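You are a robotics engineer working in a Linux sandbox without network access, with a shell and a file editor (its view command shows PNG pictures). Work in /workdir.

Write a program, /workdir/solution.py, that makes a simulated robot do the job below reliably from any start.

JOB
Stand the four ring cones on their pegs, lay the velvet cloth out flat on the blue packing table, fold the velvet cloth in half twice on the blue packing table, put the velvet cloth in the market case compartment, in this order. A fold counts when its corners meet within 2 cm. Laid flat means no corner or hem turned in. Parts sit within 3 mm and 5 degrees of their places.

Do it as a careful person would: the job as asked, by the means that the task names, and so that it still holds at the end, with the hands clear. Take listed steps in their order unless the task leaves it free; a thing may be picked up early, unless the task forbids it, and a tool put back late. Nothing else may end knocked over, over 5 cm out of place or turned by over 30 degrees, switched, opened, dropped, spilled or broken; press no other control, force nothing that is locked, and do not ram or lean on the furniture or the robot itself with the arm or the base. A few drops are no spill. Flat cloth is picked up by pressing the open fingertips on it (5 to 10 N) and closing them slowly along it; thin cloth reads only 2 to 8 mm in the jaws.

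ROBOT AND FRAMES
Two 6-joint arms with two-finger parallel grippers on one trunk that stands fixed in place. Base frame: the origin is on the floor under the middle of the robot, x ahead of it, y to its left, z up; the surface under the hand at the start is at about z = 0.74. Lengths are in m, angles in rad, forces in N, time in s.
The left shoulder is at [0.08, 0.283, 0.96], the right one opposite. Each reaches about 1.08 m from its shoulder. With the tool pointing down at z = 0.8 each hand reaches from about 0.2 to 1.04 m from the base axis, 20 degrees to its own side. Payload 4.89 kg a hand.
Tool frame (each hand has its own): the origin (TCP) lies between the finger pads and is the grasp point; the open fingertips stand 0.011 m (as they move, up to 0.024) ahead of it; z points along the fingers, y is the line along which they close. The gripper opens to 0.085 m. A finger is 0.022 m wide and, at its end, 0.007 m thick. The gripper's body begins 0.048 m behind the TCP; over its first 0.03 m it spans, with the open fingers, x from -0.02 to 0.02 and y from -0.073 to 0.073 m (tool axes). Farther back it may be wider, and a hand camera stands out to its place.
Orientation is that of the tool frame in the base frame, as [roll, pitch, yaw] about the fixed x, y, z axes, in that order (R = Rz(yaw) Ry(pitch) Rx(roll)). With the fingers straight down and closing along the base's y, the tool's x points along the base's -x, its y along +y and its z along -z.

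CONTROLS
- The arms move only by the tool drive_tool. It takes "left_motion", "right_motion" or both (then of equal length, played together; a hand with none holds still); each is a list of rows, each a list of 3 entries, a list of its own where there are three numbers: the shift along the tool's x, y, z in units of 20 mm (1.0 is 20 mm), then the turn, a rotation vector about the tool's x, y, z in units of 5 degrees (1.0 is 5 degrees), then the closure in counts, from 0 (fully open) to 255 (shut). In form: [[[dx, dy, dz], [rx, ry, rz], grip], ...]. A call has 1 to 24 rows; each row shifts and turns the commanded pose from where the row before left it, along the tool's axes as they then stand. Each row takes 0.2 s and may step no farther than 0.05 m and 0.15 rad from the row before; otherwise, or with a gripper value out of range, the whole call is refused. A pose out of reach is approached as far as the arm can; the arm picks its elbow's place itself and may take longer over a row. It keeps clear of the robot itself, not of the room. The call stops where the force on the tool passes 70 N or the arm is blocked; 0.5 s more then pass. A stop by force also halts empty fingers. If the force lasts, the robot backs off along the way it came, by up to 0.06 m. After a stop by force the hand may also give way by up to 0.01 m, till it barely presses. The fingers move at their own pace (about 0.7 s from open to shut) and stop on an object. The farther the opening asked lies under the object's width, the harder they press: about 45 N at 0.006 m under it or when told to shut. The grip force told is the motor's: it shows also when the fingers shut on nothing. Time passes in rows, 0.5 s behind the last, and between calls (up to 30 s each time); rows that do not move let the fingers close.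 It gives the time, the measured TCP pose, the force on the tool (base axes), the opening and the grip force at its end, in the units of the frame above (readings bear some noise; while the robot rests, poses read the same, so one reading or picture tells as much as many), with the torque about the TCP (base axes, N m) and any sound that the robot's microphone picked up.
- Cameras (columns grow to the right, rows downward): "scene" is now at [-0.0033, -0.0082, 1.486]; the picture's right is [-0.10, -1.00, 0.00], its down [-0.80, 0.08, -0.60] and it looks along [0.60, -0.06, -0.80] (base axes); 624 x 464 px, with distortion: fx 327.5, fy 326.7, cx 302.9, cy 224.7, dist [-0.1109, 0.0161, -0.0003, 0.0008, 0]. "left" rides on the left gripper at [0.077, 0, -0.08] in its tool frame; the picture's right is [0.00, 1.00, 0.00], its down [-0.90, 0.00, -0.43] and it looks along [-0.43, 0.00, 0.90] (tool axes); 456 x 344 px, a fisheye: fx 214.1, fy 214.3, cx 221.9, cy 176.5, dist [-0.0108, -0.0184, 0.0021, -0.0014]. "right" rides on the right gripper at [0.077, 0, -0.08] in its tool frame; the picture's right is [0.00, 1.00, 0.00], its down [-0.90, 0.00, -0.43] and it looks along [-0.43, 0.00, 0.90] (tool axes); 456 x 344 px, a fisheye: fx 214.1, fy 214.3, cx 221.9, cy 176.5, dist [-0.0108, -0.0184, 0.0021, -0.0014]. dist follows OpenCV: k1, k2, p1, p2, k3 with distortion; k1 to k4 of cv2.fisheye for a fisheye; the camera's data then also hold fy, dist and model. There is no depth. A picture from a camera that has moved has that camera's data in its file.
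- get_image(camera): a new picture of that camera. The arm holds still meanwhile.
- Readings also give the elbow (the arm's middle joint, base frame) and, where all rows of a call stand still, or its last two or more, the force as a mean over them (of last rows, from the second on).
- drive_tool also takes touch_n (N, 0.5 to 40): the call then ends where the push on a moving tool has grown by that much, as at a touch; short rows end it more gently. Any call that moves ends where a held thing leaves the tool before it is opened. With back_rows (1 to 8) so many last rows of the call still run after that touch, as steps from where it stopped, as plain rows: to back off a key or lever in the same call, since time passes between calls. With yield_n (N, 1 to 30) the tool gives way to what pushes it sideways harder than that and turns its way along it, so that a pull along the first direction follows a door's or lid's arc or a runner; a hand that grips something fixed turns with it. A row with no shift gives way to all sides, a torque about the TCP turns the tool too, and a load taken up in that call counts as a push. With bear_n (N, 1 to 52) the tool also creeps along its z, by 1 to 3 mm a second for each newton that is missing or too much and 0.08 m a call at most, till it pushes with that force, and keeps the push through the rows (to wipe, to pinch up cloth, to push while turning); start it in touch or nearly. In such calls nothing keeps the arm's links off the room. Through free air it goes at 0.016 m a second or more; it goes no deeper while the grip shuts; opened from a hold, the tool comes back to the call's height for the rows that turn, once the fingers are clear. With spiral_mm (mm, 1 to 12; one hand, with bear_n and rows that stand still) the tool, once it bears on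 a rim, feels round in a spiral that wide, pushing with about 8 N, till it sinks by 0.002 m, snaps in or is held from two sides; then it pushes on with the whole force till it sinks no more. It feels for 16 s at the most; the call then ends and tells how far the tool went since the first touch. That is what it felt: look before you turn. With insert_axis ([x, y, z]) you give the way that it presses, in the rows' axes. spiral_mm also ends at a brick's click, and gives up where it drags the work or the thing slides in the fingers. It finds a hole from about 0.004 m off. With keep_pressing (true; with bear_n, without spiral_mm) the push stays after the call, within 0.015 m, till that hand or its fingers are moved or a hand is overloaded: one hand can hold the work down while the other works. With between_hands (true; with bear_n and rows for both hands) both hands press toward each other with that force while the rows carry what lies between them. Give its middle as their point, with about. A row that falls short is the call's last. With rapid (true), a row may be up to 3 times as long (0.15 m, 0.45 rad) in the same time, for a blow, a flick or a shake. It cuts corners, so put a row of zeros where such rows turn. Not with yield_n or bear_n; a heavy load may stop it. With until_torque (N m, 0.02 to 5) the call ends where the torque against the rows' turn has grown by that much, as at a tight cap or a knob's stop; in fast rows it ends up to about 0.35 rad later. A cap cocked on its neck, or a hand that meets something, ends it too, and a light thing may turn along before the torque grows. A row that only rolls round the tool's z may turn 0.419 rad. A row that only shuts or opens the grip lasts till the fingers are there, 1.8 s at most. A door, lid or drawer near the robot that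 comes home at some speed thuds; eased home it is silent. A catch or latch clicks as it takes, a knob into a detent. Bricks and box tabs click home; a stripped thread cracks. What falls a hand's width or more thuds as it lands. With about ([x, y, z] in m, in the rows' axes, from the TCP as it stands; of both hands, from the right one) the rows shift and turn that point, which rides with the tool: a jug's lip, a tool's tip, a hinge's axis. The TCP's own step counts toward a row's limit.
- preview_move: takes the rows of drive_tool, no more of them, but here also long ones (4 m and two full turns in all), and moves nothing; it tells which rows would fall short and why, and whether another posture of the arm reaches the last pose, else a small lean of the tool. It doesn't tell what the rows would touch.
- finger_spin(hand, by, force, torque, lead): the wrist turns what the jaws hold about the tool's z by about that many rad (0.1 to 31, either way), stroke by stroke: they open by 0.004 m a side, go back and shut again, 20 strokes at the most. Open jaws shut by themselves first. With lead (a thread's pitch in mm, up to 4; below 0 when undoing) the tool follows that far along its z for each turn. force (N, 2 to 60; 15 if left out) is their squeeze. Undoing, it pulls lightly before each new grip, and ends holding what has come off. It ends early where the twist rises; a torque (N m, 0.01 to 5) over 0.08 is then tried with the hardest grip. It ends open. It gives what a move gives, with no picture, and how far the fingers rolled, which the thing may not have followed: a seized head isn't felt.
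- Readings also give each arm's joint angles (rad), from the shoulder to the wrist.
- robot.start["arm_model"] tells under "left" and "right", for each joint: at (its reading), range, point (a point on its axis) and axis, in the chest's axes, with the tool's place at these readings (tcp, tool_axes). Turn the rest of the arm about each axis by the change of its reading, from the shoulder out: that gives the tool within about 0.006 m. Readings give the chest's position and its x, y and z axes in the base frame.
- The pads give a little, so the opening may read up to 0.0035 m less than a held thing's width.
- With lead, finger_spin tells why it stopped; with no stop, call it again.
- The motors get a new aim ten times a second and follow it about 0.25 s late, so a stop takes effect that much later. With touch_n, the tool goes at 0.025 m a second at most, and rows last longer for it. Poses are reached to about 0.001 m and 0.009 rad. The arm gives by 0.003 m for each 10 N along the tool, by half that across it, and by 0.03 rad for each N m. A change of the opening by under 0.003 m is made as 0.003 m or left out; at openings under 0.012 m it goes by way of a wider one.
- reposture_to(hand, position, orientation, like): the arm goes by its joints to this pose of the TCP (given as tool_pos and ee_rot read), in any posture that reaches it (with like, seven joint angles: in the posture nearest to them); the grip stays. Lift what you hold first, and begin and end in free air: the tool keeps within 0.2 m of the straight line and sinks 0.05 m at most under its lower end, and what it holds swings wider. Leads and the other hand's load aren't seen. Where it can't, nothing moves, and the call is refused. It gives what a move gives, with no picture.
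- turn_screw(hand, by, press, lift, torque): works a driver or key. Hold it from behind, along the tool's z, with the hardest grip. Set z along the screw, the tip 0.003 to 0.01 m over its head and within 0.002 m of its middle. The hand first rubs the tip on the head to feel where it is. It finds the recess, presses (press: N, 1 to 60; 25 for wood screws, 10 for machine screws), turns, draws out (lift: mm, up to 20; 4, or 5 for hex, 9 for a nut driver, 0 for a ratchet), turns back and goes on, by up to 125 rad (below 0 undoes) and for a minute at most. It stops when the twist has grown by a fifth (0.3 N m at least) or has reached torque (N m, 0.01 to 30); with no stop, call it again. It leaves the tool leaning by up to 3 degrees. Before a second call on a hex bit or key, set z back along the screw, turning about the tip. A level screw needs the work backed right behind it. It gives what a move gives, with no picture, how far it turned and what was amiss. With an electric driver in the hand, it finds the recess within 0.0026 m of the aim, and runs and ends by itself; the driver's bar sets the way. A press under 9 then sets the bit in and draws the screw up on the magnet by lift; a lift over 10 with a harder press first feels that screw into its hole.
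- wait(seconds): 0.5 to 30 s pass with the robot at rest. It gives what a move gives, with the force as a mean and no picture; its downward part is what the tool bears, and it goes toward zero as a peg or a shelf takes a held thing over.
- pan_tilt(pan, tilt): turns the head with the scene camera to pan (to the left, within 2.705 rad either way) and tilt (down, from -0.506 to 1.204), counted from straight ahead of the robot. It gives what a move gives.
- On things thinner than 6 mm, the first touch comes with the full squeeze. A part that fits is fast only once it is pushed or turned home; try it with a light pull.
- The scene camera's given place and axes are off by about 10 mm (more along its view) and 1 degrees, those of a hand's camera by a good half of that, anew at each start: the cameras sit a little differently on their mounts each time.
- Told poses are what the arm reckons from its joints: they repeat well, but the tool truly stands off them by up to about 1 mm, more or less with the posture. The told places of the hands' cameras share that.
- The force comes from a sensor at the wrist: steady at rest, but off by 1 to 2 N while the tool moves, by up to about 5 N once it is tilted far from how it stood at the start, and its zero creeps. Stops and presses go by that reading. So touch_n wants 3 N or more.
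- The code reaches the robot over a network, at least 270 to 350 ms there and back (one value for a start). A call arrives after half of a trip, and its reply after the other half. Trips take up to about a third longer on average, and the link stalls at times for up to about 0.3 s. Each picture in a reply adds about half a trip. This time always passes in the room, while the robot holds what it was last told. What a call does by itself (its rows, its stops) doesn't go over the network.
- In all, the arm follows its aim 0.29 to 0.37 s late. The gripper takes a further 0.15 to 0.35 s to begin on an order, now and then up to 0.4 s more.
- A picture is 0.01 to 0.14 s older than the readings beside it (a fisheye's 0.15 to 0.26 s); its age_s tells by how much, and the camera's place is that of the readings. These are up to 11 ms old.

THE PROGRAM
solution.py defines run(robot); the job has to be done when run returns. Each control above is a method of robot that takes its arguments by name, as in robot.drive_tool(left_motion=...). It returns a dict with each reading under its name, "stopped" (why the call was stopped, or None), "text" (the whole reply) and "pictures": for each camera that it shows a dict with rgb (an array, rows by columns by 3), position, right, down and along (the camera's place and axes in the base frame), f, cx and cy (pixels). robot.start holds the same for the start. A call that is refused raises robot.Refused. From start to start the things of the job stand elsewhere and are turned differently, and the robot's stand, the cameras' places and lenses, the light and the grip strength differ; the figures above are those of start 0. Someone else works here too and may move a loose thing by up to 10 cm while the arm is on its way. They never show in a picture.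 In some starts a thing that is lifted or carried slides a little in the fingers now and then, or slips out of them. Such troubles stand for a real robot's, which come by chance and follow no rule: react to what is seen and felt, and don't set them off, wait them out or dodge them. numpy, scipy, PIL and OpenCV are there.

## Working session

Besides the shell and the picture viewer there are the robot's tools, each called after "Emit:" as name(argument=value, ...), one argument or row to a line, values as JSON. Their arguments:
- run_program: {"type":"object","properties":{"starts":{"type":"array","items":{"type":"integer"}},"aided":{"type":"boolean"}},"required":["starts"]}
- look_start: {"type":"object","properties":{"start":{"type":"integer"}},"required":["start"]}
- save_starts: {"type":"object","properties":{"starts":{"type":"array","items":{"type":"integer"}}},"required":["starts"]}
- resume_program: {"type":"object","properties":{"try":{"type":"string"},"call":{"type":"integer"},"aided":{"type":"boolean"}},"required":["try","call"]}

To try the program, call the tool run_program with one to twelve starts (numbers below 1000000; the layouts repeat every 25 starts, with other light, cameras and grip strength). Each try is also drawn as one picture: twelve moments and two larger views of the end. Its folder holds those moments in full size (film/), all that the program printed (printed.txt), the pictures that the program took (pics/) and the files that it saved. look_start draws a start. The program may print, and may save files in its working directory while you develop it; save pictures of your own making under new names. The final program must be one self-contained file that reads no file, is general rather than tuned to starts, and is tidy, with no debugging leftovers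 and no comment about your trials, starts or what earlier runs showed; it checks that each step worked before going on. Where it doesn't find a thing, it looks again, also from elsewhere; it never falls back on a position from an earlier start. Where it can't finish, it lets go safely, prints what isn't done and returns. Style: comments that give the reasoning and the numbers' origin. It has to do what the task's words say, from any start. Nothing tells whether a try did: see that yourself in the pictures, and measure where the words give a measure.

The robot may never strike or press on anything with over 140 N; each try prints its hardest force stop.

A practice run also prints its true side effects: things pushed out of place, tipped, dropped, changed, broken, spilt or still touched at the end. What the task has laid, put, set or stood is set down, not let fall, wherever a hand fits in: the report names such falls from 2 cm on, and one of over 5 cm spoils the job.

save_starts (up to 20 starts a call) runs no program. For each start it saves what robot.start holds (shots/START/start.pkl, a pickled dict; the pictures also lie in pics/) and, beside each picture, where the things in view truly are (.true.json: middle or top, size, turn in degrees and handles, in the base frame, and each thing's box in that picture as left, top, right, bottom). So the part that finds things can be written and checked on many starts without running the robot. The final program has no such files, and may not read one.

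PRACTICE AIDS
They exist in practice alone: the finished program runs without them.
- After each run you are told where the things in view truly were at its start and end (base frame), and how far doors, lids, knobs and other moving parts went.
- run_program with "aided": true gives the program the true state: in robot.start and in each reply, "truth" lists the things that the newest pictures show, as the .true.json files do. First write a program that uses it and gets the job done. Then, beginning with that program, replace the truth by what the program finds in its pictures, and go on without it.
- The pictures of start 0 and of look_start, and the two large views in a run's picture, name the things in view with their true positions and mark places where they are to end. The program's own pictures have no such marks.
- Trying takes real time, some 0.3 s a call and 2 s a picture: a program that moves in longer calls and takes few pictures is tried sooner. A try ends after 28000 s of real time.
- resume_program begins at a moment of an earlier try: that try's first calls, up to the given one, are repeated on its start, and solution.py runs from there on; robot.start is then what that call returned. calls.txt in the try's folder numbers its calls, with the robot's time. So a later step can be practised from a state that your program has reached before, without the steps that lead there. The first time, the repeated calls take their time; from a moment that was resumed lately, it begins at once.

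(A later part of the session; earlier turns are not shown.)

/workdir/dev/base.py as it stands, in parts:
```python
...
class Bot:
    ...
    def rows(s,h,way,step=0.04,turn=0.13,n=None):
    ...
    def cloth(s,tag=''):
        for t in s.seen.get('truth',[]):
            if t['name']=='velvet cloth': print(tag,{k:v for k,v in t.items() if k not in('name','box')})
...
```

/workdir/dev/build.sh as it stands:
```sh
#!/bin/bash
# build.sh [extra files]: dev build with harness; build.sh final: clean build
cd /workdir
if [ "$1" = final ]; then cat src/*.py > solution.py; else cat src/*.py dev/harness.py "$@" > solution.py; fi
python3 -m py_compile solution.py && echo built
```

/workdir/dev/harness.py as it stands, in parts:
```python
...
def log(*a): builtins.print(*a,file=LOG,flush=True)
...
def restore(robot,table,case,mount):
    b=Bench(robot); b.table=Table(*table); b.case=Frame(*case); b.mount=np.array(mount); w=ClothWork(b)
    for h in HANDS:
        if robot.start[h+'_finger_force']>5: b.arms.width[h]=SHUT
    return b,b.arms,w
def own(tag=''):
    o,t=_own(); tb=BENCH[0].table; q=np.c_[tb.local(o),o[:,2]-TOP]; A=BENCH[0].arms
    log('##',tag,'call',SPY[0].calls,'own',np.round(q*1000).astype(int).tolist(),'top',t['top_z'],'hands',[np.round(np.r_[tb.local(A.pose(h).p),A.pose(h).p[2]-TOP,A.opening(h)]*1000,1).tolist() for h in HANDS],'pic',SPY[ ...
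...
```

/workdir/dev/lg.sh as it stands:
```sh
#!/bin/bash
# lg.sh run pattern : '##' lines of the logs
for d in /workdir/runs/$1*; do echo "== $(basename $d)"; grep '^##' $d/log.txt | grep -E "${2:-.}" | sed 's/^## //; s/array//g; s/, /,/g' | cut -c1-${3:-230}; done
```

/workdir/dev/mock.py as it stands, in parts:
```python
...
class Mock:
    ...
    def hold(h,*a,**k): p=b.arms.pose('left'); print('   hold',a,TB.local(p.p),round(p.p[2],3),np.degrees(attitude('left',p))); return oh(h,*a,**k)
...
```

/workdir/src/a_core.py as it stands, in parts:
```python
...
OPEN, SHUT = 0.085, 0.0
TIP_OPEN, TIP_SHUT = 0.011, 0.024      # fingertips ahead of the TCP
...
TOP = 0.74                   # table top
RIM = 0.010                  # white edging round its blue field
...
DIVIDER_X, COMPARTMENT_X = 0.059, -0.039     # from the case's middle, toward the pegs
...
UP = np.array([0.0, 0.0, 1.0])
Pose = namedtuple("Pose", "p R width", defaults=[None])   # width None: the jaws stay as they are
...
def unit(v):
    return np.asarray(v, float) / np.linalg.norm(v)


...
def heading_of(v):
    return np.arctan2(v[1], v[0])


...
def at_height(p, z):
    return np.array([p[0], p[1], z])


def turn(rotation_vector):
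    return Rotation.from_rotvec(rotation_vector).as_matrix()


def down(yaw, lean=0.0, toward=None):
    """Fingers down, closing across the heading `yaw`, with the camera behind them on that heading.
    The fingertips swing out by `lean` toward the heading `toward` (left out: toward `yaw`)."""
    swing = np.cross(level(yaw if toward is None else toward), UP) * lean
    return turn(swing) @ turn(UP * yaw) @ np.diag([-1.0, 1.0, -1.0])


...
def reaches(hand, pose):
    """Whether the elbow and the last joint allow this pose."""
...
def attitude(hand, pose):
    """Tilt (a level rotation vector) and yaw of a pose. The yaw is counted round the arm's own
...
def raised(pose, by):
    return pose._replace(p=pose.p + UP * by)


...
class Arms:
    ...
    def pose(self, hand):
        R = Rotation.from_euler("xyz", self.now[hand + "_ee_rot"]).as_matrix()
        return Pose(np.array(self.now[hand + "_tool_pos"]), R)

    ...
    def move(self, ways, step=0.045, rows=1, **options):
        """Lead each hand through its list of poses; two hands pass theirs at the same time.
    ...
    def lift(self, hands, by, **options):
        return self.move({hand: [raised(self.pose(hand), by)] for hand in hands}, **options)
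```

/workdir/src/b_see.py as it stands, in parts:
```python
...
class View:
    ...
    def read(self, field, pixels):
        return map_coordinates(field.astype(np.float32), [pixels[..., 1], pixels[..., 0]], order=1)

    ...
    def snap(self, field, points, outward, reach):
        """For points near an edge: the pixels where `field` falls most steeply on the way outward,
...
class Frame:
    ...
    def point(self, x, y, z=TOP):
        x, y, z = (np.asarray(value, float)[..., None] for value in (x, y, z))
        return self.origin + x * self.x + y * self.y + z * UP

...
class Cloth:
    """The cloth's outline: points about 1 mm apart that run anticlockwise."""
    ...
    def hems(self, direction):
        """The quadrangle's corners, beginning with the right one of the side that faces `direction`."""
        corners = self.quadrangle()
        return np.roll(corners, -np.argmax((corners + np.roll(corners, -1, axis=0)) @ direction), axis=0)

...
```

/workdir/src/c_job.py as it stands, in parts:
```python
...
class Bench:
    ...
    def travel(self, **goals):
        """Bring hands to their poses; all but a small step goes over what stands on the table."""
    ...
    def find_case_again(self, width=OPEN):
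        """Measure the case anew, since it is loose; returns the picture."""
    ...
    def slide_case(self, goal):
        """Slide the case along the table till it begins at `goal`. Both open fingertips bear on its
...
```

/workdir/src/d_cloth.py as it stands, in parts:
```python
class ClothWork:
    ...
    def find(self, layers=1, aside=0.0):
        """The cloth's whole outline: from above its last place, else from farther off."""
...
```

View /workdir/view/a.png

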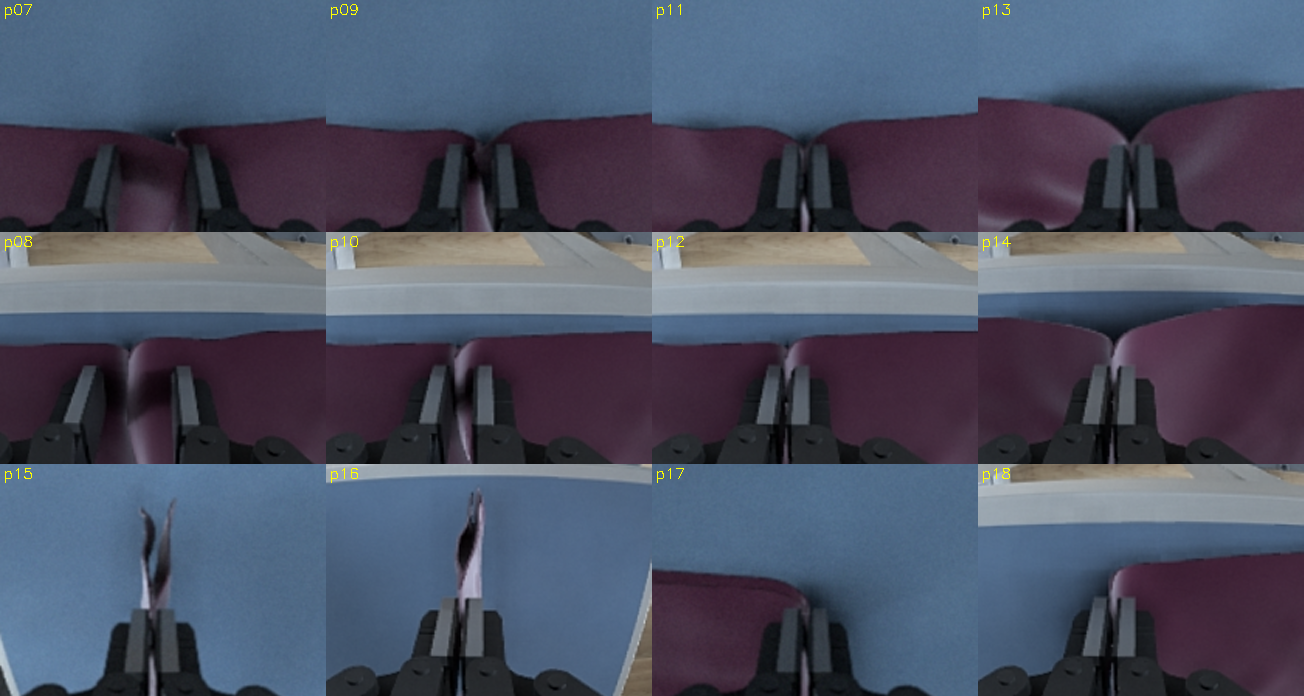

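```bash
cd /workdir
cat > dev/xlib.py <<'E'
def pitched(heading,pitch): return down(heading+np.pi/2,np.pi/2-pitch,heading)
def tips(p,R,w=None): return Pose(p-TIP_SHUT*R[:,2],R,w)
def drag(b,at,to,yaw0,yaw1,layers=2,force=4):
    A=b.arms; s=Pose(at_height(at,TOP+TIP_OPEN+0.003*layers),down(yaw0),OPEN)
    b.travel(left=raised(s,0.04)); A.move({'left':[s]},step=0.015); A.hold(['left'],rows=5,bear_n=force); own('pressed')
    z=A.pose('left').p[2]; A.move({'left':[Pose(at_height(to,z),down(yaw1))]},step=0.01,bear_n=force); A.lift(['left'],0.05,step=0.02); own('dragged')
def face_grip(b,x,w=0.034):
    A,T=b.arms,b.table; h=T.heading-np.pi/2; R=pitched(h,np.radians(5))
    g=tips(T.point(x,RIM+0.003,TOP-0.002),R,w)
    b.travel(left=Pose(T.point(x,0.08,TOP+0.1),pitched(h,np.radians(45)),w))
    A.move({'left':[g._replace(p=g.p+0.05*T.y)]},step=0.03); snap('left')
    A.move({'left':[g]},step=0.01,touch_n=5); own('in'); snap('left')
    A.move({'left':[raised(A.pose('left'),0.004)._replace(width=0.012)]},rows=3); A.hold(['left'],SHUT); own('gripped'); snap('left')
E
cat > dev/x4.py <<'E'
def dev_run(robot):
    b,A,w=restore(robot,[0.2605,-0.0473,0.7891],[0.746,0.272,0.785],[0.0015,0.0022,-0.0024,0.0078,0.0042,-0.0086]); T=b.table
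    w.seen=Cloth(T.point([0.02,0.2,0.2,0.02,0.02],[-0.3,-0.3,0,0,-0.3])); cloth=w.find(2)
    a,c,d,e=cloth.hems(T.y); front=(a+c)/2; axis=unit(front-(d+e)/2); L=np.linalg.norm(front-(d+e)/2); X=0.22
    drag(b,front-0.09*axis,T.point(X,RIM+0.03-0.09),heading_of(axis),heading_of(T.y))
    face_grip(b,X)
    h=T.heading-np.pi/2; yf=RIM+0.03-L/2; r=RIM+0.003-yf
    def arc(th,up=0.006): return tips(T.point(X,yf+r*np.cos(th),TOP+up+r*np.sin(th)),pitched(h,min(th,np.radians(135))))
    for a0,a1 in ((5,45),(50,90),(95,135),(140,160),(165,178)):
        A.move({'left':[arc(np.radians(t)) for t in np.linspace(a0,a1,(a1-a0)//5+1)]},step=0.02); own('arc%d'%a1); snap('left')
    A.hold(['left'],0.022,rows=2); own('open'); snap('left')
    p=A.pose('left'); A.move({'left':[Pose(p.p-0.035*T.y+0.012*UP,p.R),Pose(p.p-0.045*T.y+0.06*UP,p.R)]},step=0.01); own('away')
    w.seen=Cloth(T.point([0.15,0.3,0.3,0.15,0.15],[-0.25,-0.25,-0.1,-0.1,-0.25])); w.find(4)
E
dev/build.sh dev/xlib.py dev/x4.py
```

```text
built
```

Emit:
resume_program(
  try="runs/022_start5",
  call=31,
  aided=true,
)

```text
start 5: the program ran to its end; ended at 107 s after 14 calls; force stops 0; side effects: none; picture: runs/023_start5/film.png
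truly, at the start (base frame, m): market case middle [0.671, 0.18, 0.756], turned -135.0 degrees; ring cone middle [0.9, 0.088, 0.786], turned 141.0 degrees; ring cone middle [0.859, 0.038, 0.786], turned 141.0 degrees; ring cone middle [0.819, -0.012, 0.786], turned 141.0 degrees; ring cone middle [0.778, -0.061, 0.786], turned 141.0 degrees; velvet cloth middle [0.949, 0.301, 0.755], its own corners [[0.97, 0.364, 0.741], [0.883, 0.323, 0.741], [0.879, 0.163, 0.741], [1.029, 0.34, 0.741]], 35% lying open; blue packing table top [0.902, 0.23, 0.74], turned 135.0 degrees; market case compartment top [0.643, 0.152, 0.746], turned -135.0 degrees; grey cone board middle [0.839, 0.013, 0.743], turned -129.0 degrees
truly, at the end (base frame, m): market case middle [0.329, 0.021, 0.756], turned -160.0 degrees; ring cone middle [0.395, 0.128, 0.786], turned 153.0 degrees; ring cone middle [0.859, 0.038, 0.786], turned 141.0 degrees; ring cone middle [0.819, -0.012, 0.786], turned 141.0 degrees; ring cone middle [0.778, -0.061, 0.786], turned 141.0 degrees; velvet cloth middle [0.491, 0.098, 0.761], its own corners [[0.462, 0.188, 0.728], [0.458, 0.08, 0.743], [0.546, -0.042, 0.741], [0.481, 0.165, 0.75]], 27% lying open; blue packing table top [0.902, 0.23, 0.74], turned 135.0 degrees; market case compartment top [0.293, 0.008, 0.746], turned -160.0 degrees
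CRASH Mishap('a pose was out of reach')
```

```bash
cd /workdir; wc -l runs/022_start5/calls.txt; tail -3 runs/022_start5/calls.txt | cut -c1-150
```

```text
146 runs/022_start5/calls.txt
144 385.7 s drive_tool
145 387.4 s drive_tool
146 387.8 s get_image
```

Emit:
resume_program(
  try="runs/022_start5",
  call=146,
  aided=true,
)

```text
start 5: the program ran to its end; ended at 407 s after 8 calls; force stops 0; side effects: none; picture: runs/024_start5/film.png
truly, at the start (base frame, m): market case middle [0.671, 0.18, 0.756], turned -135.0 degrees; ring cone middle [0.9, 0.088, 0.786], turned 141.0 degrees; ring cone middle [0.859, 0.038, 0.786], turned 141.0 degrees; ring cone middle [0.819, -0.012, 0.786], turned 141.0 degrees; ring cone middle [0.778, -0.061, 0.786], turned 141.0 degrees; velvet cloth middle [0.949, 0.301, 0.755], its own corners [[0.97, 0.364, 0.741], [0.883, 0.323, 0.741], [0.879, 0.163, 0.741], [1.029, 0.34, 0.741]], 35% lying open; blue packing table top [0.902, 0.23, 0.74], turned 135.0 degrees; market case compartment top [0.643, 0.152, 0.746], turned -135.0 degrees; grey cone board middle [0.839, 0.013, 0.743], turned -129.0 degrees
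truly, at the end (base frame, m): market case middle [0.746, 0.272, 0.756], turned -135.0 degrees; ring cone middle [0.76, 0.397, 0.786], turned 178.0 degrees; ring cone middle [0.797, 0.36, 0.786], turned 175.0 degrees; ring cone middle [0.834, 0.323, 0.786], turned 176.0 degrees; ring cone middle [0.87, 0.287, 0.786], turned 137.0 degrees; velvet cloth middle [0.49, 0.026, 0.742], its own corners [[0.55, -0.127, 0.741], [0.531, -0.128, 0.741], [0.338, 0.086, 0.728], [0.347, 0.077, 0.729]], 51% lying open; blue packing table top [0.902, 0.23, 0.74], turned 135.0 degrees; market case compartment top [0.719, 0.245, 0.746], turned -135.0 degrees
CRASH Mishap('a pose was out of reach')
```

```bash
cd /workdir; grep -v '^    own' runs/024_start5/log.txt | cut -c1-420 | tail -22
```

```text
call 8 t 407.2 {} ([0.3612, 0.1604, 0.9499], 0.0344, 0.0, [-1.6, 1.3, -0.1]) left hand out of reach, approached as far as the arm can: row 16 (row 16: the arm would meet the robot's body; short by 0.004 m and 0.052 rad)
## CRASH Traceback (most recent call last):
  File "solution.py", line 1519, in run
    try: (globals().get('dev_run') or _run)(SPY[0])
         ~~~~~~~~~~~~~~~~~~~~~~~~~~~~~~~~~~^^^^^^^^
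  File "solution.py", line 1540, in dev_run
    face_grip(b,X)
    ~~~~~~~~~^^^^^
  File "solution.py", line 1531, in face_grip
    b.travel(left=Pose(T.point(x,0.08,TOP+0.1),pitched(h,np.radians(45)),w))
    ~~~~~~~~^^^^^^^^^^^^^^^^^^^^^^^^^^^^^^^^^^^^^^^^^^^^^^^^^^^^^^^^^^^^^^^^
  File "solution.py", line 753, in travel
    self.arms.move(ways, step=0.05)
    ~~~~~~~~~~~~~~^^^^^^^^^^^^^^^^^
  File "solution.py", line 210, in move
    return self.play(plan, **options)
           ~~~~~~~~~^^^^^^^^^^^^^^^^^
  File "solution.py", line 238, in play
    raise Mishap("a pose was out of reach")
<run_path>.Mishap: a pose was out of reach

## real 43 t 407.2
```

```bash
cd /workdir; cat >> dev/xlib.py <<'E'
def preview(robot,A,hand,poses):
    cur=A.pose(hand); rows=[]; ta=attitude(hand,cur)
    for g in poses:
        tb=attitude(hand,g); n=6; p0=cur.p
        for s in np.arange(1,n+1)/n:
            t=ta+(tb-ta)*s; R=turn([t[0],t[1],0])@down(t[2]); p=p0+(g.p-p0)*s
            rows.append([(cur.R.T@(p-cur.p)/0.02).tolist(),(np.degrees(Rotation.from_matrix(cur.R.T@R).as_rotvec())/5).tolist(),150]); cur=Pose(p,R)
        ta=tb
    return robot.preview_move(**{hand+'_motion':rows})['text']
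E
cat > dev/x5.py <<'E'
def dev_run(robot):
    b,A,w=restore(robot,[0.2605,-0.0473,0.7891],[0.746,0.272,0.785],[0.0015,0.0022,-0.0024,0.0078,0.0042,-0.0086]); T=b.table
    for skew in (-35,0,35):
      for pitch in (5,20,35,50):
        line=[]
        for x in (0.05,0.15,0.25,0.35,0.45,0.55,0.7):
            h=T.heading-np.pi/2+np.radians(skew)
            g=tips(T.point(x,0.013,TOP),pitched(h,np.radians(pitch)))
            t=preview(robot,A,'left',[tips(T.point(x,0.013,TOP+0.03),pitched(h,np.radians(90))),g]); log('full',skew,pitch,x,t[:400].replace('\n',' | '))
            line.append(('X' if 'short' in t and 'row' in t else '.')+('' if reaches('left',g) else 'r'))
        log('##',skew,pitch,line)
    for skew in (-35,0,35,60):
      for pitch in (5,20,35,50):
        line=[]
        for y in (-0.08,-0.2,-0.3):
            h=T.heading+np.radians(skew)
            g=tips(T.point(-0.013,y,TOP),pitched(h,np.radians(pitch)))
            t=preview(robot,A,'right',[tips(T.point(-0.013,y,TOP+0.03),pitched(h,np.radians(90))),g]); log('full',skew,pitch,y,t[:400].replace('\n',' | '))
            line.append(('X' if 'short' in t and 'row' in t else '.')+('' if reaches('right',g) else 'r'))
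        log('## right',skew,pitch,line)
E
dev/build.sh dev/xlib.py dev/x5.py
```

```text
built
```

Emit:
resume_program(
  try="runs/022_start5",
  call=146,
  aided=true,
)

```text
start 5: the program ran to its end; ended at 435 s after 132 calls; force stops 0; side effects: none; picture: runs/025_start5/film.png
truly, at the start (base frame, m): market case middle [0.671, 0.18, 0.756], turned -135.0 degrees; ring cone middle [0.9, 0.088, 0.786], turned 141.0 degrees; ring cone middle [0.859, 0.038, 0.786], turned 141.0 degrees; ring cone middle [0.819, -0.012, 0.786], turned 141.0 degrees; ring cone middle [0.778, -0.061, 0.786], turned 141.0 degrees; velvet cloth middle [0.949, 0.301, 0.755], its own corners [[0.97, 0.364, 0.741], [0.883, 0.323, 0.741], [0.879, 0.163, 0.741], [1.029, 0.34, 0.741]], 35% lying open; blue packing table top [0.902, 0.23, 0.74], turned 135.0 degrees; market case compartment top [0.643, 0.152, 0.746], turned -135.0 degrees; grey cone board middle [0.839, 0.013, 0.743], turned -129.0 degrees
truly, at the end (base frame, m): market case middle [0.746, 0.272, 0.756], turned -135.0 degrees; ring cone middle [0.76, 0.397, 0.786], turned 178.0 degrees; ring cone middle [0.797, 0.36, 0.786], turned 175.0 degrees; ring cone middle [0.834, 0.323, 0.786], turned 176.0 degrees; ring cone middle [0.87, 0.287, 0.786], turned 137.0 degrees; velvet cloth middle [0.466, -0.083, 0.743], its own corners [[0.537, -0.233, 0.741], [0.518, -0.235, 0.741], [0.307, -0.026, 0.742], [0.315, -0.034, 0.741]], 52% lying open; blue packing table top [0.902, 0.23, 0.74], turned 135.0 degrees; market case compartment top [0.719, 0.245, 0.746], turned -135.0 degrees
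```

```bash
cd /workdir; dev/lg.sh 025 . 200; grep '^full' runs/025_start5/log.txt | awk 'NR%17==1' | cut -c1-330; grep '^own\|^##' runs/024_start5/log.txt | head -5 | cut -c1-200
```

```text
== 025_start5
-35 5 ['X','X','.','.','.','.','.']
-35 20 ['X','X','.','.','.','.','.']
-35 35 ['X','.','.','.','.','.','.']
-35 50 ['.','.','.','.','.','.','.']
0 5 ['X','X','X','X','.','.','.']
0 20 ['X','X','X','X','.','.','.']
0 35 ['X','X','X','.','.','.','.']
0 50 ['.','.','.','.','.','.','.']
35 5 ['X','X','X','X','X','X','.']
35 20 ['X','X','X','X','X','.','.']
35 35 ['X','X','X','.','.','.','.']
35 50 ['X','.','.','.','.','.','.']
right -35 5 ['X','X','X']
right -35 20 ['X','X','X']
right -35 35 ['X','X','X']
right -35 50 ['.','X','.']
right 0 5 ['X','X','X']
right 0 20 ['X','X','Xr']
right 0 35 ['X','X','X']
right 0 50 ['X','X','.']
right 35 5 ['X','.','.']
right 35 20 ['X','.','.']
right 35 35 ['Xr','.','.']
right 35 50 ['Xr','.r','.']
right 60 5 ['.','X','.']
right 60 20 ['.','X','.']
right 60 35 ['.','X','.']
right 60 50 ['.','X','.']
real 78 t 387.8
full -35 5 0.05 left hand would fall short: row 10, 11, 12 (row 10: the arm would meet the robot's body; short by 0.004 m and 0.087 rad; another posture of the arm reaches the last pose)
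full -35 35 0.35 every row is in reach
full 0 5 0.7 every row is in reach
full 0 50 0.25 every row is in reach
full 35 20 0.55 every row is in reach
full -35 5 -0.2 right hand would fall short: row 9, 10, 11, 12 (row 9: the arm would meet the robot's body; short by 0.002 m and 0.07 rad; no clear posture reaches the last pose from here; it does with the tool turned by [0.087, -0.524, 0.0] rad about the base axes)
full 0 35 -0.08 right hand would fall short: row 10, 11, 12 (row 10: the arm would meet the robot's body; short by 0.007 m and 0.175 rad; no clear posture reaches the last pose from here; it does with the tool turned by [-0.105, -0.105, -0.209] rad about the base axes)
full 35 50 -0.3 every row is in reach
## find call 2 own [[63, -327, 1], [48, -315, 1], [48, -18, 2], [48, -29, 1]] open 0.52 top 0.763 quad [[193, -20], [45, -18], [52, -319], [197, -311]] sides [148, 302, 146, 291] miss 0.006 area 0.043
## pressed call 5 own [[63, -327, 1], [48, -315, 1], [48, -18, 2], [48, -29, 1]] top 0.763 hands [[120.4, -109.0, 12.9, 85.3], [-144.0, -169.8, 309.3, 84.9]] pic 1
## dragged call 7 own [[147, -262, 1], [133, -249, 1], [149, 39, -12], [149, 26, -11]] top 0.761 hands [[219.3, -48.9, 60.9, 85.3], [-144.0, -170.0, 309.3, 84.9]] pic 1
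## CRASH Traceback (most recent call last):
## real 43 t 407.2
```

```bash
cd /workdir
python3 - <<'E'
s=open('dev/xlib.py').read()
a=s.index('def face_grip'); b=s.index('def preview')
s=s[:a]+'''def face_grip(b,x,w=0.044,mid=0.002):
    A,T=b.arms,b.table; h=T.heading-np.pi/2; R=pitched(h,np.radians(5))
    g=tips(T.point(x,RIM+0.002,TOP-0.006),R,w)
    b.travel(left=Pose(T.point(x,0.03,TOP+0.1),pitched(h,np.radians(70)),w))
    A.move({'left':[g._replace(p=g.p+0.045*T.y)]},step=0.03); snap('left')
    A.move({'left':[g]},step=0.01,touch_n=5); own('in'); snap('left')
    A.move({'left':[raised(A.pose('left'),0.006+mid)._replace(width=0.014)]},rows=4); A.hold(['left'],SHUT); own('gripped'); snap('left')
def stow(b,w,X=0.45):
    A,T=b.arms,b.table; h=T.heading-np.pi/2
    cloth=w.find(4); a,c,d,e=cloth.hems(T.y); front=(a+c)/2; axis=unit(front-(d+e)/2)
    drag(b,front-0.075*axis,T.point(X,RIM+0.03-0.075),heading_of(axis),heading_of(T.y),4)
    face_grip(b,X,mid=0.004)
    def P(y,z,pitch,x=X): return tips(T.point(x,y,TOP+z),pitched(h,np.radians(pitch)))
    A.move({'left':[P(0.012,0.02,10),P(-0.02,0.08,50),P(-0.06,0.13,75),P(-0.07,0.18,90)]},step=0.02); own('hang'); snap('left')
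    C=b.case; hc=C.heading-np.pi/2
    def Q(y,z,pitch): return tips(C.point(COMPARTMENT_X,y,TOP+z),pitched(hc,np.radians(pitch)))
    A.move({'left':[Q(-0.07,0.18,90),Q(-0.07,0.13,90)]},step=0.02); own('over'); snap('left')
    A.move({'left':[Q(-0.05,0.10,75),Q(0.0,0.055,55),Q(0.04,0.022,50)]},step=0.012); own('laid'); snap('left')
    A.hold(['left'],0.02,rows=2); own('open'); snap('left')
    p=A.pose('left'); A.move({'left':[Pose(p.p-0.04*p.R[:,2],p.R),Pose(p.p-0.05*p.R[:,2]+0.05*UP,p.R)]},step=0.01); own('away')
    b.find_case_again()
'''+s[b:]
open('dev/xlib.py','w').write(s)
s=open('dev/x4.py').read().replace('X=0.22','X=0.45; b.slide_case(0.57)').replace("[0.15,0.3,0.3,0.15,0.15]","[0.38,0.52,0.52,0.38,0.38]").replace("w.find(4)","stow(b,w)")
open('dev/x4.py','w').write(s)
E
dev/build.sh dev/xlib.py dev/x4.py
```

```text
built
```

Emit:
resume_program(
  try="runs/022_start5",
  call=146,
  aided=true,
)

```text
start 5: the program ran to its end; ended at 432 s after 16 calls; force stops 0; side effects: none; picture: runs/026_start5/film.png
truly, at the start (base frame, m): market case middle [0.671, 0.18, 0.756], turned -135.0 degrees; ring cone middle [0.9, 0.088, 0.786], turned 141.0 degrees; ring cone middle [0.859, 0.038, 0.786], turned 141.0 degrees; ring cone middle [0.819, -0.012, 0.786], turned 141.0 degrees; ring cone middle [0.778, -0.061, 0.786], turned 141.0 degrees; velvet cloth middle [0.949, 0.301, 0.755], its own corners [[0.97, 0.364, 0.741], [0.883, 0.323, 0.741], [0.879, 0.163, 0.741], [1.029, 0.34, 0.741]], 35% lying open; blue packing table top [0.902, 0.23, 0.74], turned 135.0 degrees; market case compartment top [0.643, 0.152, 0.746], turned -135.0 degrees; grey cone board middle [0.839, 0.013, 0.743], turned -129.0 degrees
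truly, at the end (base frame, m): market case middle [0.846, 0.373, 0.756], turned -135.0 degrees; ring cone middle [0.86, 0.498, 0.786], turned 178.0 degrees; ring cone middle [0.897, 0.461, 0.786], turned 175.0 degrees; ring cone middle [0.934, 0.424, 0.786], turned 176.0 degrees; ring cone middle [0.97, 0.387, 0.786], turned 136.0 degrees; velvet cloth middle [0.626, 0.187, 0.744], its own corners [[0.627, 0.035, 0.741], [0.609, 0.042, 0.741], [0.5, 0.248, 0.724], [0.508, 0.24, 0.727]], 46% lying open; blue packing table top [0.902, 0.23, 0.74], turned 135.0 degrees; market case compartment top [0.818, 0.345, 0.746], turned -135.0 degrees; grey cone board middle [0.839, 0.013, 0.743], turned -129.0 degrees
CRASH Mishap('a pose was out of reach')
```

```bash
cd /workdir; dev/lg.sh 026 . 200 | grep -v '^case' | sed 's/,\[-14[0-9.,-]*\]\]/]/'
```

```text
== 026_start5
find call 2 own [[63,-327,1],[48,-315,1],[48,-18,2],[48,-29,1]] open 0.52 top 0.763 quad [[194,-20],[45,-18],[52,-319],[197,-311]] sides [149,302,145,291] miss 0.007 area 0.0434 pic 0
pressed call 11 own [[63,-327,1],[48,-315,1],[48,-18,2],[48,-29,1]] top 0.763 hands [[121.9,-109.5,12.7,85.3]] pic 2
dragged call 14 own [[317,-202,1],[309,-184,1],[378,38,-16],[378,27,-13]] top 0.774 hands [[451.0,-48.7,60.9,85.3]] pic 2
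CRASH Traceback (most recent call last):
real 96 t 431.9
```

```bash
cd /workdir; ls; wc -l src/* dev/*
```

```text
__pycache__
dev
pics
runs
shots
solution.py
src
start0
view
   242 src/a_core.py
   487 src/b_see.py
   396 src/c_job.py
   305 src/d_cloth.py
     7 src/z_run.py
   277 dev/base.py
     5 dev/build.sh
    24 dev/col.py
    22 dev/e1.py
    22 dev/e10.py
    21 dev/e11.py
    12 dev/e12.py
    11 dev/e13.py
    15 dev/e2.py
    16 dev/e3.py
    23 dev/e4.py
    20 dev/e5.py
    16 dev/e6.py
    14 dev/e7.py
    31 dev/e8.py
    35 dev/e9.py
    84 dev/harness.py
    18 dev/lay.py
     3 dev/lg.sh
    41 dev/mock.py
    10 dev/mont.py
    19 dev/o.py
    15 dev/oshow.py
    21 dev/plan.py
     9 dev/seg.py
    14 dev/show.py
    19 dev/t1.py
     6 dev/t2.py
     9 dev/truthlog.py
     2 dev/vs.py
    23 dev/x1.py
     4 dev/x2.py
    13 dev/x3.py
    13 dev/x4.py
    20 dev/x5.py
    36 dev/xlib.py
  2380 total
```

```bash
cd /workdir; cat src/a_core.py
```

```text
"""Ring cones onto their pegs; velvet cloth laid flat, folded twice and put into the case.

The left hand's camera does all the looking. It is first calibrated on the case, whose size is
known, and every place used afterwards is measured in its pictures. Lengths are in m, angles in
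rad, forces in N.
"""
import itertools
from collections import namedtuple

import cv2
import numpy as np
from scipy.ndimage import gaussian_filter1d, map_coordinates
from scipy.optimize import least_squares, minimize
from scipy.spatial.transform import Rotation

# ---------------------------------------------------------------- the robot (from its data sheet)
HANDS = ("left", "right")
ARM_BASE = {"left": np.array([0.06, 0.42, 0.96]), "right": np.array([0.06, -0.42, 0.96])}
SIDE_OFFSET, WRIST_OFFSET, TOOL_LENGTH = 0.134, 0.100, 0.242   # link lengths in arm_model
MAX_STRETCH = 0.806          # upper arm and forearm are 0.817 long; the elbow may not straighten
MAX_ROLL = np.radians(165)   # the last joint ends at 175 degrees
OPEN, SHUT = 0.085, 0.0
TIP_OPEN, TIP_SHUT = 0.011, 0.024      # fingertips ahead of the TCP
FINGER_HALF_WIDTH = 0.011
CAMERA_AT = np.array([0.077, 0.0, -0.08])
CAMERA_PITCH = 0.445         # the hand camera looks this far off the fingers' direction

# ---------------------------------------------------------------- the things (measured sizes)
TOP = 0.74                   # table top
RIM = 0.010                  # white edging round its blue field
CASE_LENGTH, CASE_WIDTH, CASE_HEIGHT, WALL = 0.28, 0.22, 0.032, 0.006
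DIVIDER_X, COMPARTMENT_X = 0.059, -0.039     # from the case's middle, toward the pegs
PEG_X, PEG_PITCH, PEG_HEIGHT = 0.098, 0.052, 0.016
BOARD_LENGTH, BOARD_WIDTH, BOARD_HEIGHT = 0.25, 0.056, 0.006
CONE_RADIUS, CONE_HEIGHT = 0.015, 0.080
CONE_PROFILE = np.array([[0.000, 0.0145], [0.032, 0.0150], [0.034, 0.0120], [0.046, 0.0110],
                         [0.048, 0.0085], [0.080, 0.0045]])   # height, radius
CLOTH_SIDE = 0.295

UP = np.array([0.0, 0.0, 1.0])
Pose = namedtuple("Pose", "p R width", defaults=[None])   # width None: the jaws stay as they are


class Mishap(Exception):
    """A move went wrong in a way that a new look and a new attempt can mend."""


class Unfinished(Exception):
    """The job can't be carried further."""


def unit(v):
    return np.asarray(v, float) / np.linalg.norm(v)


def level(heading):
    return np.array([np.cos(heading), np.sin(heading), 0.0])


def heading_of(v):
    return np.arctan2(v[1], v[0])


def wrap(angle):
    return (angle + np.pi) % (2 * np.pi) - np.pi


def at_height(p, z):
    return np.array([p[0], p[1], z])


def turn(rotation_vector):
    return Rotation.from_rotvec(rotation_vector).as_matrix()


def down(yaw, lean=0.0, toward=None):
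    """Fingers down, closing across the heading `yaw`, with the camera behind them on that heading.
    The fingertips swing out by `lean` toward the heading `toward` (left out: toward `yaw`)."""
    swing = np.cross(level(yaw if toward is None else toward), UP) * lean
    return turn(swing) @ turn(UP * yaw) @ np.diag([-1.0, 1.0, -1.0])


def azimuth(hand, pose):
    """Heading of the arm's plane, which passes beside the wrist by the side offset."""
    wrist = pose.p - TOOL_LENGTH * pose.R[:, 2] - ARM_BASE[hand]
    skew = np.arcsin(min(1.0, SIDE_OFFSET / np.hypot(wrist[0], wrist[1])))
    return heading_of(wrist) + (skew if hand == "left" else -skew)


def reaches(hand, pose):
    """Whether the elbow and the last joint allow this pose."""
    z = pose.R[:, 2]
    normal = np.cross(UP, level(azimuth(hand, pose)))
    link = unit(np.cross(z, normal))
    inward = -normal if hand == "left" else normal
    span = pose.p - TOOL_LENGTH * z - WRIST_OFFSET * link - SIDE_OFFSET * inward - ARM_BASE[hand]
    return np.linalg.norm(span) < MAX_STRETCH and -link @ pose.R[:, 0] > np.cos(MAX_ROLL)


def leaning(hand, p, yaw, width=None):
    """The pose at p that is as upright as the arm's reach allows."""
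    outward = heading_of(p - ARM_BASE[hand])
    for lean in np.arange(0.0, 1.0, 0.02):
        pose = Pose(p, down(yaw, lean, outward), width)
        if reaches(hand, pose):
            return pose
    raise Mishap("a place is out of reach")


def attitude(hand, pose):
    """Tilt (a level rotation vector) and yaw of a pose. The yaw is counted round the arm's own
    plane, so that blending two attitudes never turns the wrist through its end stop."""
    z = pose.R[:, 2]
    axis = np.cross(-UP, z)
    tilt = axis / max(np.linalg.norm(axis), 1e-9) * np.arctan2(np.linalg.norm(axis), -z[2])
    yaw = heading_of(-(turn(-tilt) @ pose.R)[:, 0])
    plane = azimuth(hand, pose)
    return np.array([tilt[0], tilt[1], plane + wrap(yaw - plane)])


def raised(pose, by):
    return pose._replace(p=pose.p + UP * by)


def fingertips_at(spot, R, width):
    """The pose that brings the lowest edge of the shut fingertips to `spot`."""
    edge = -np.clip(5 * R[2, 0], -1, 1) * FINGER_HALF_WIDTH * R[:, 0]
    return Pose(spot - TIP_SHUT * R[:, 2] - edge, R, width)


def tip_length(width):
    """The fingertips swing on an arc: most of their advance comes early in the closing."""
    return TIP_SHUT - (TIP_SHUT - TIP_OPEN) * (width / OPEN) ** 3


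def hand_boxes(width):
    """The hand as boxes (middle, half sizes) in the tool frame, fingers first."""
    tip, boxes = tip_length(width), []
    for side in (1, -1):
        boxes.append(([0, side * (width / 2 + 0.005), tip - 0.02], [FINGER_HALF_WIDTH, 0.005, 0.02]))
    for side in (1, -1):
        boxes.append(([0, side * (width / 2 + 0.014), tip - 0.05], [0.017, 0.014, 0.014]))
    boxes += [([0, 0, -0.075], [0.02, 0.052 + width / 4, 0.027]),      # knuckles
              ([-0.012, 0, -0.15], [0.052, 0.04, 0.06]),               # body with its plug
              ([0, 0, -0.25], [0.055, 0.055, 0.06]),                   # wrist
              (CAMERA_AT + [0.007, 0, -0.014], [0.021, 0.021, 0.021])]
    return np.array(boxes)


BOX_CORNERS = np.array([[x, y, z] for x in (-1, 1) for y in (-1, 1) for z in (-1, 1)])


def clearance(pose, obstacles):
    """Least gap between the hand and balls (x, y, z, radius), or, fingers apart, the table."""
    boxes = hand_boxes(pose.width)
    local = (obstacles[:, :3] - pose.p) @ pose.R
    outside = np.maximum(np.abs(local[None] - boxes[:, None, 0]) - boxes[:, None, 1], 0.0)
    corners = boxes[2:, None, 0] + boxes[2:, None, 1] * BOX_CORNERS
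    lowest = pose.p[2] + (corners @ pose.R[2]).min()
    return min((np.linalg.norm(outside, axis=2) - obstacles[:, 3]).min(), lowest - TOP)


def hand_balls(pose):
    """A hand as an obstacle to the other one."""
    boxes = hand_boxes(pose.width)
    return np.c_[pose.p + boxes[:, 0] @ pose.R.T, boxes[:, 1].max(1)]


class Arms:
    """Turns poses in the base frame into the rows of drive_tool and keeps the last readings."""
    MAX_ROWS, MAX_TURN = 24, 0.14

    def __init__(self, robot):
        self.robot, self.now = robot, robot.start
        self.width = {hand: min(OPEN, self.opening(hand)) for hand in HANDS}

    def pose(self, hand):
        R = Rotation.from_euler("xyz", self.now[hand + "_ee_rot"]).as_matrix()
        return Pose(np.array(self.now[hand + "_tool_pos"]), R)

    def opening(self, hand):
        return self.now[hand + "_opening"]

    def force(self, hand):
        return np.array(self.now[hand + "_ft_force"])

    def move(self, ways, step=0.045, rows=1, **options):
        """Lead each hand through its list of poses; two hands pass theirs at the same time.
        Each leg takes at least `rows` rows. Returns why a call stopped, if it ended by feel."""
        state = {hand: self.pose(hand)._replace(width=self.width[hand]) for hand in ways}
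        plan = {hand: [] for hand in ways}
        for goals in zip(*ways.values()):
            legs = {}
            for hand, goal in zip(ways, goals):
                if goal.width is None:
                    goal = goal._replace(width=state[hand].width)
                legs[hand] = (state[hand], goal, attitude(hand, state[hand]), attitude(hand, goal))
                state[hand] = goal
            count = max(max(np.linalg.norm(b.p - a.p) / step, np.linalg.norm(tb - ta) / self.MAX_TURN)
                        for a, b, ta, tb in legs.values())
            count = max(rows, int(np.ceil(count)))
            for hand, (a, b, ta, tb) in legs.items():
                R = a.R
                for share in np.arange(1, count + 1) / count:
                    t = ta + (tb - ta) * share
                    after = turn([t[0], t[1], 0.0]) @ down(t[2])
                    plan[hand].append((R.T @ (b.p - a.p) / count, Rotation.from_matrix(R.T @ after).as_rotvec(),
                                       a.width + (b.width - a.width) * share))
                    R = after
        return self.play(plan, **options)

    def hold(self, hands, width=None, rows=1, **options):
        """Rows that stand still while the jaws go to `width` at an even pace."""
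        plan = {}
        for hand in hands:
            start = self.width[hand]
            widths = np.linspace(start, start if width is None else width, rows + 1)[1:]
            plan[hand] = [(np.zeros(3), np.zeros(3), w) for w in widths]
        return self.play(plan, **options)

    def play(self, plan, **options):
        by_feel = "touch_n" in options or "spiral_mm" in options
        for first in range(0, len(next(iter(plan.values()))), self.MAX_ROWS):
            motions = {}
            for hand, rows in plan.items():
                rows = rows[first:first + self.MAX_ROWS]
                motions[hand + "_motion"] = [[(shift / 0.02).tolist(), (np.degrees(spin) / 5).tolist(),
                                              float(np.clip(255 * (1 - width / OPEN), 0, 255))]
                                             for shift, spin, width in rows]
                self.width[hand] = rows[-1][2]
            self.now = self.robot.drive_tool(**motions, **options)
            stopped = self.now["stopped"]
            if stopped and by_feel and "left the tool" not in stopped and "its limit" not in stopped:
                return stopped
            if stopped:
                raise Mishap(stopped)
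            if "out of reach" in self.now["text"]:      # a row that falls short ends its call
                raise Mishap("a pose was out of reach")
        return None

    def lift(self, hands, by, **options):
        return self.move({hand: [raised(self.pose(hand), by)] for hand in hands}, **options)
```

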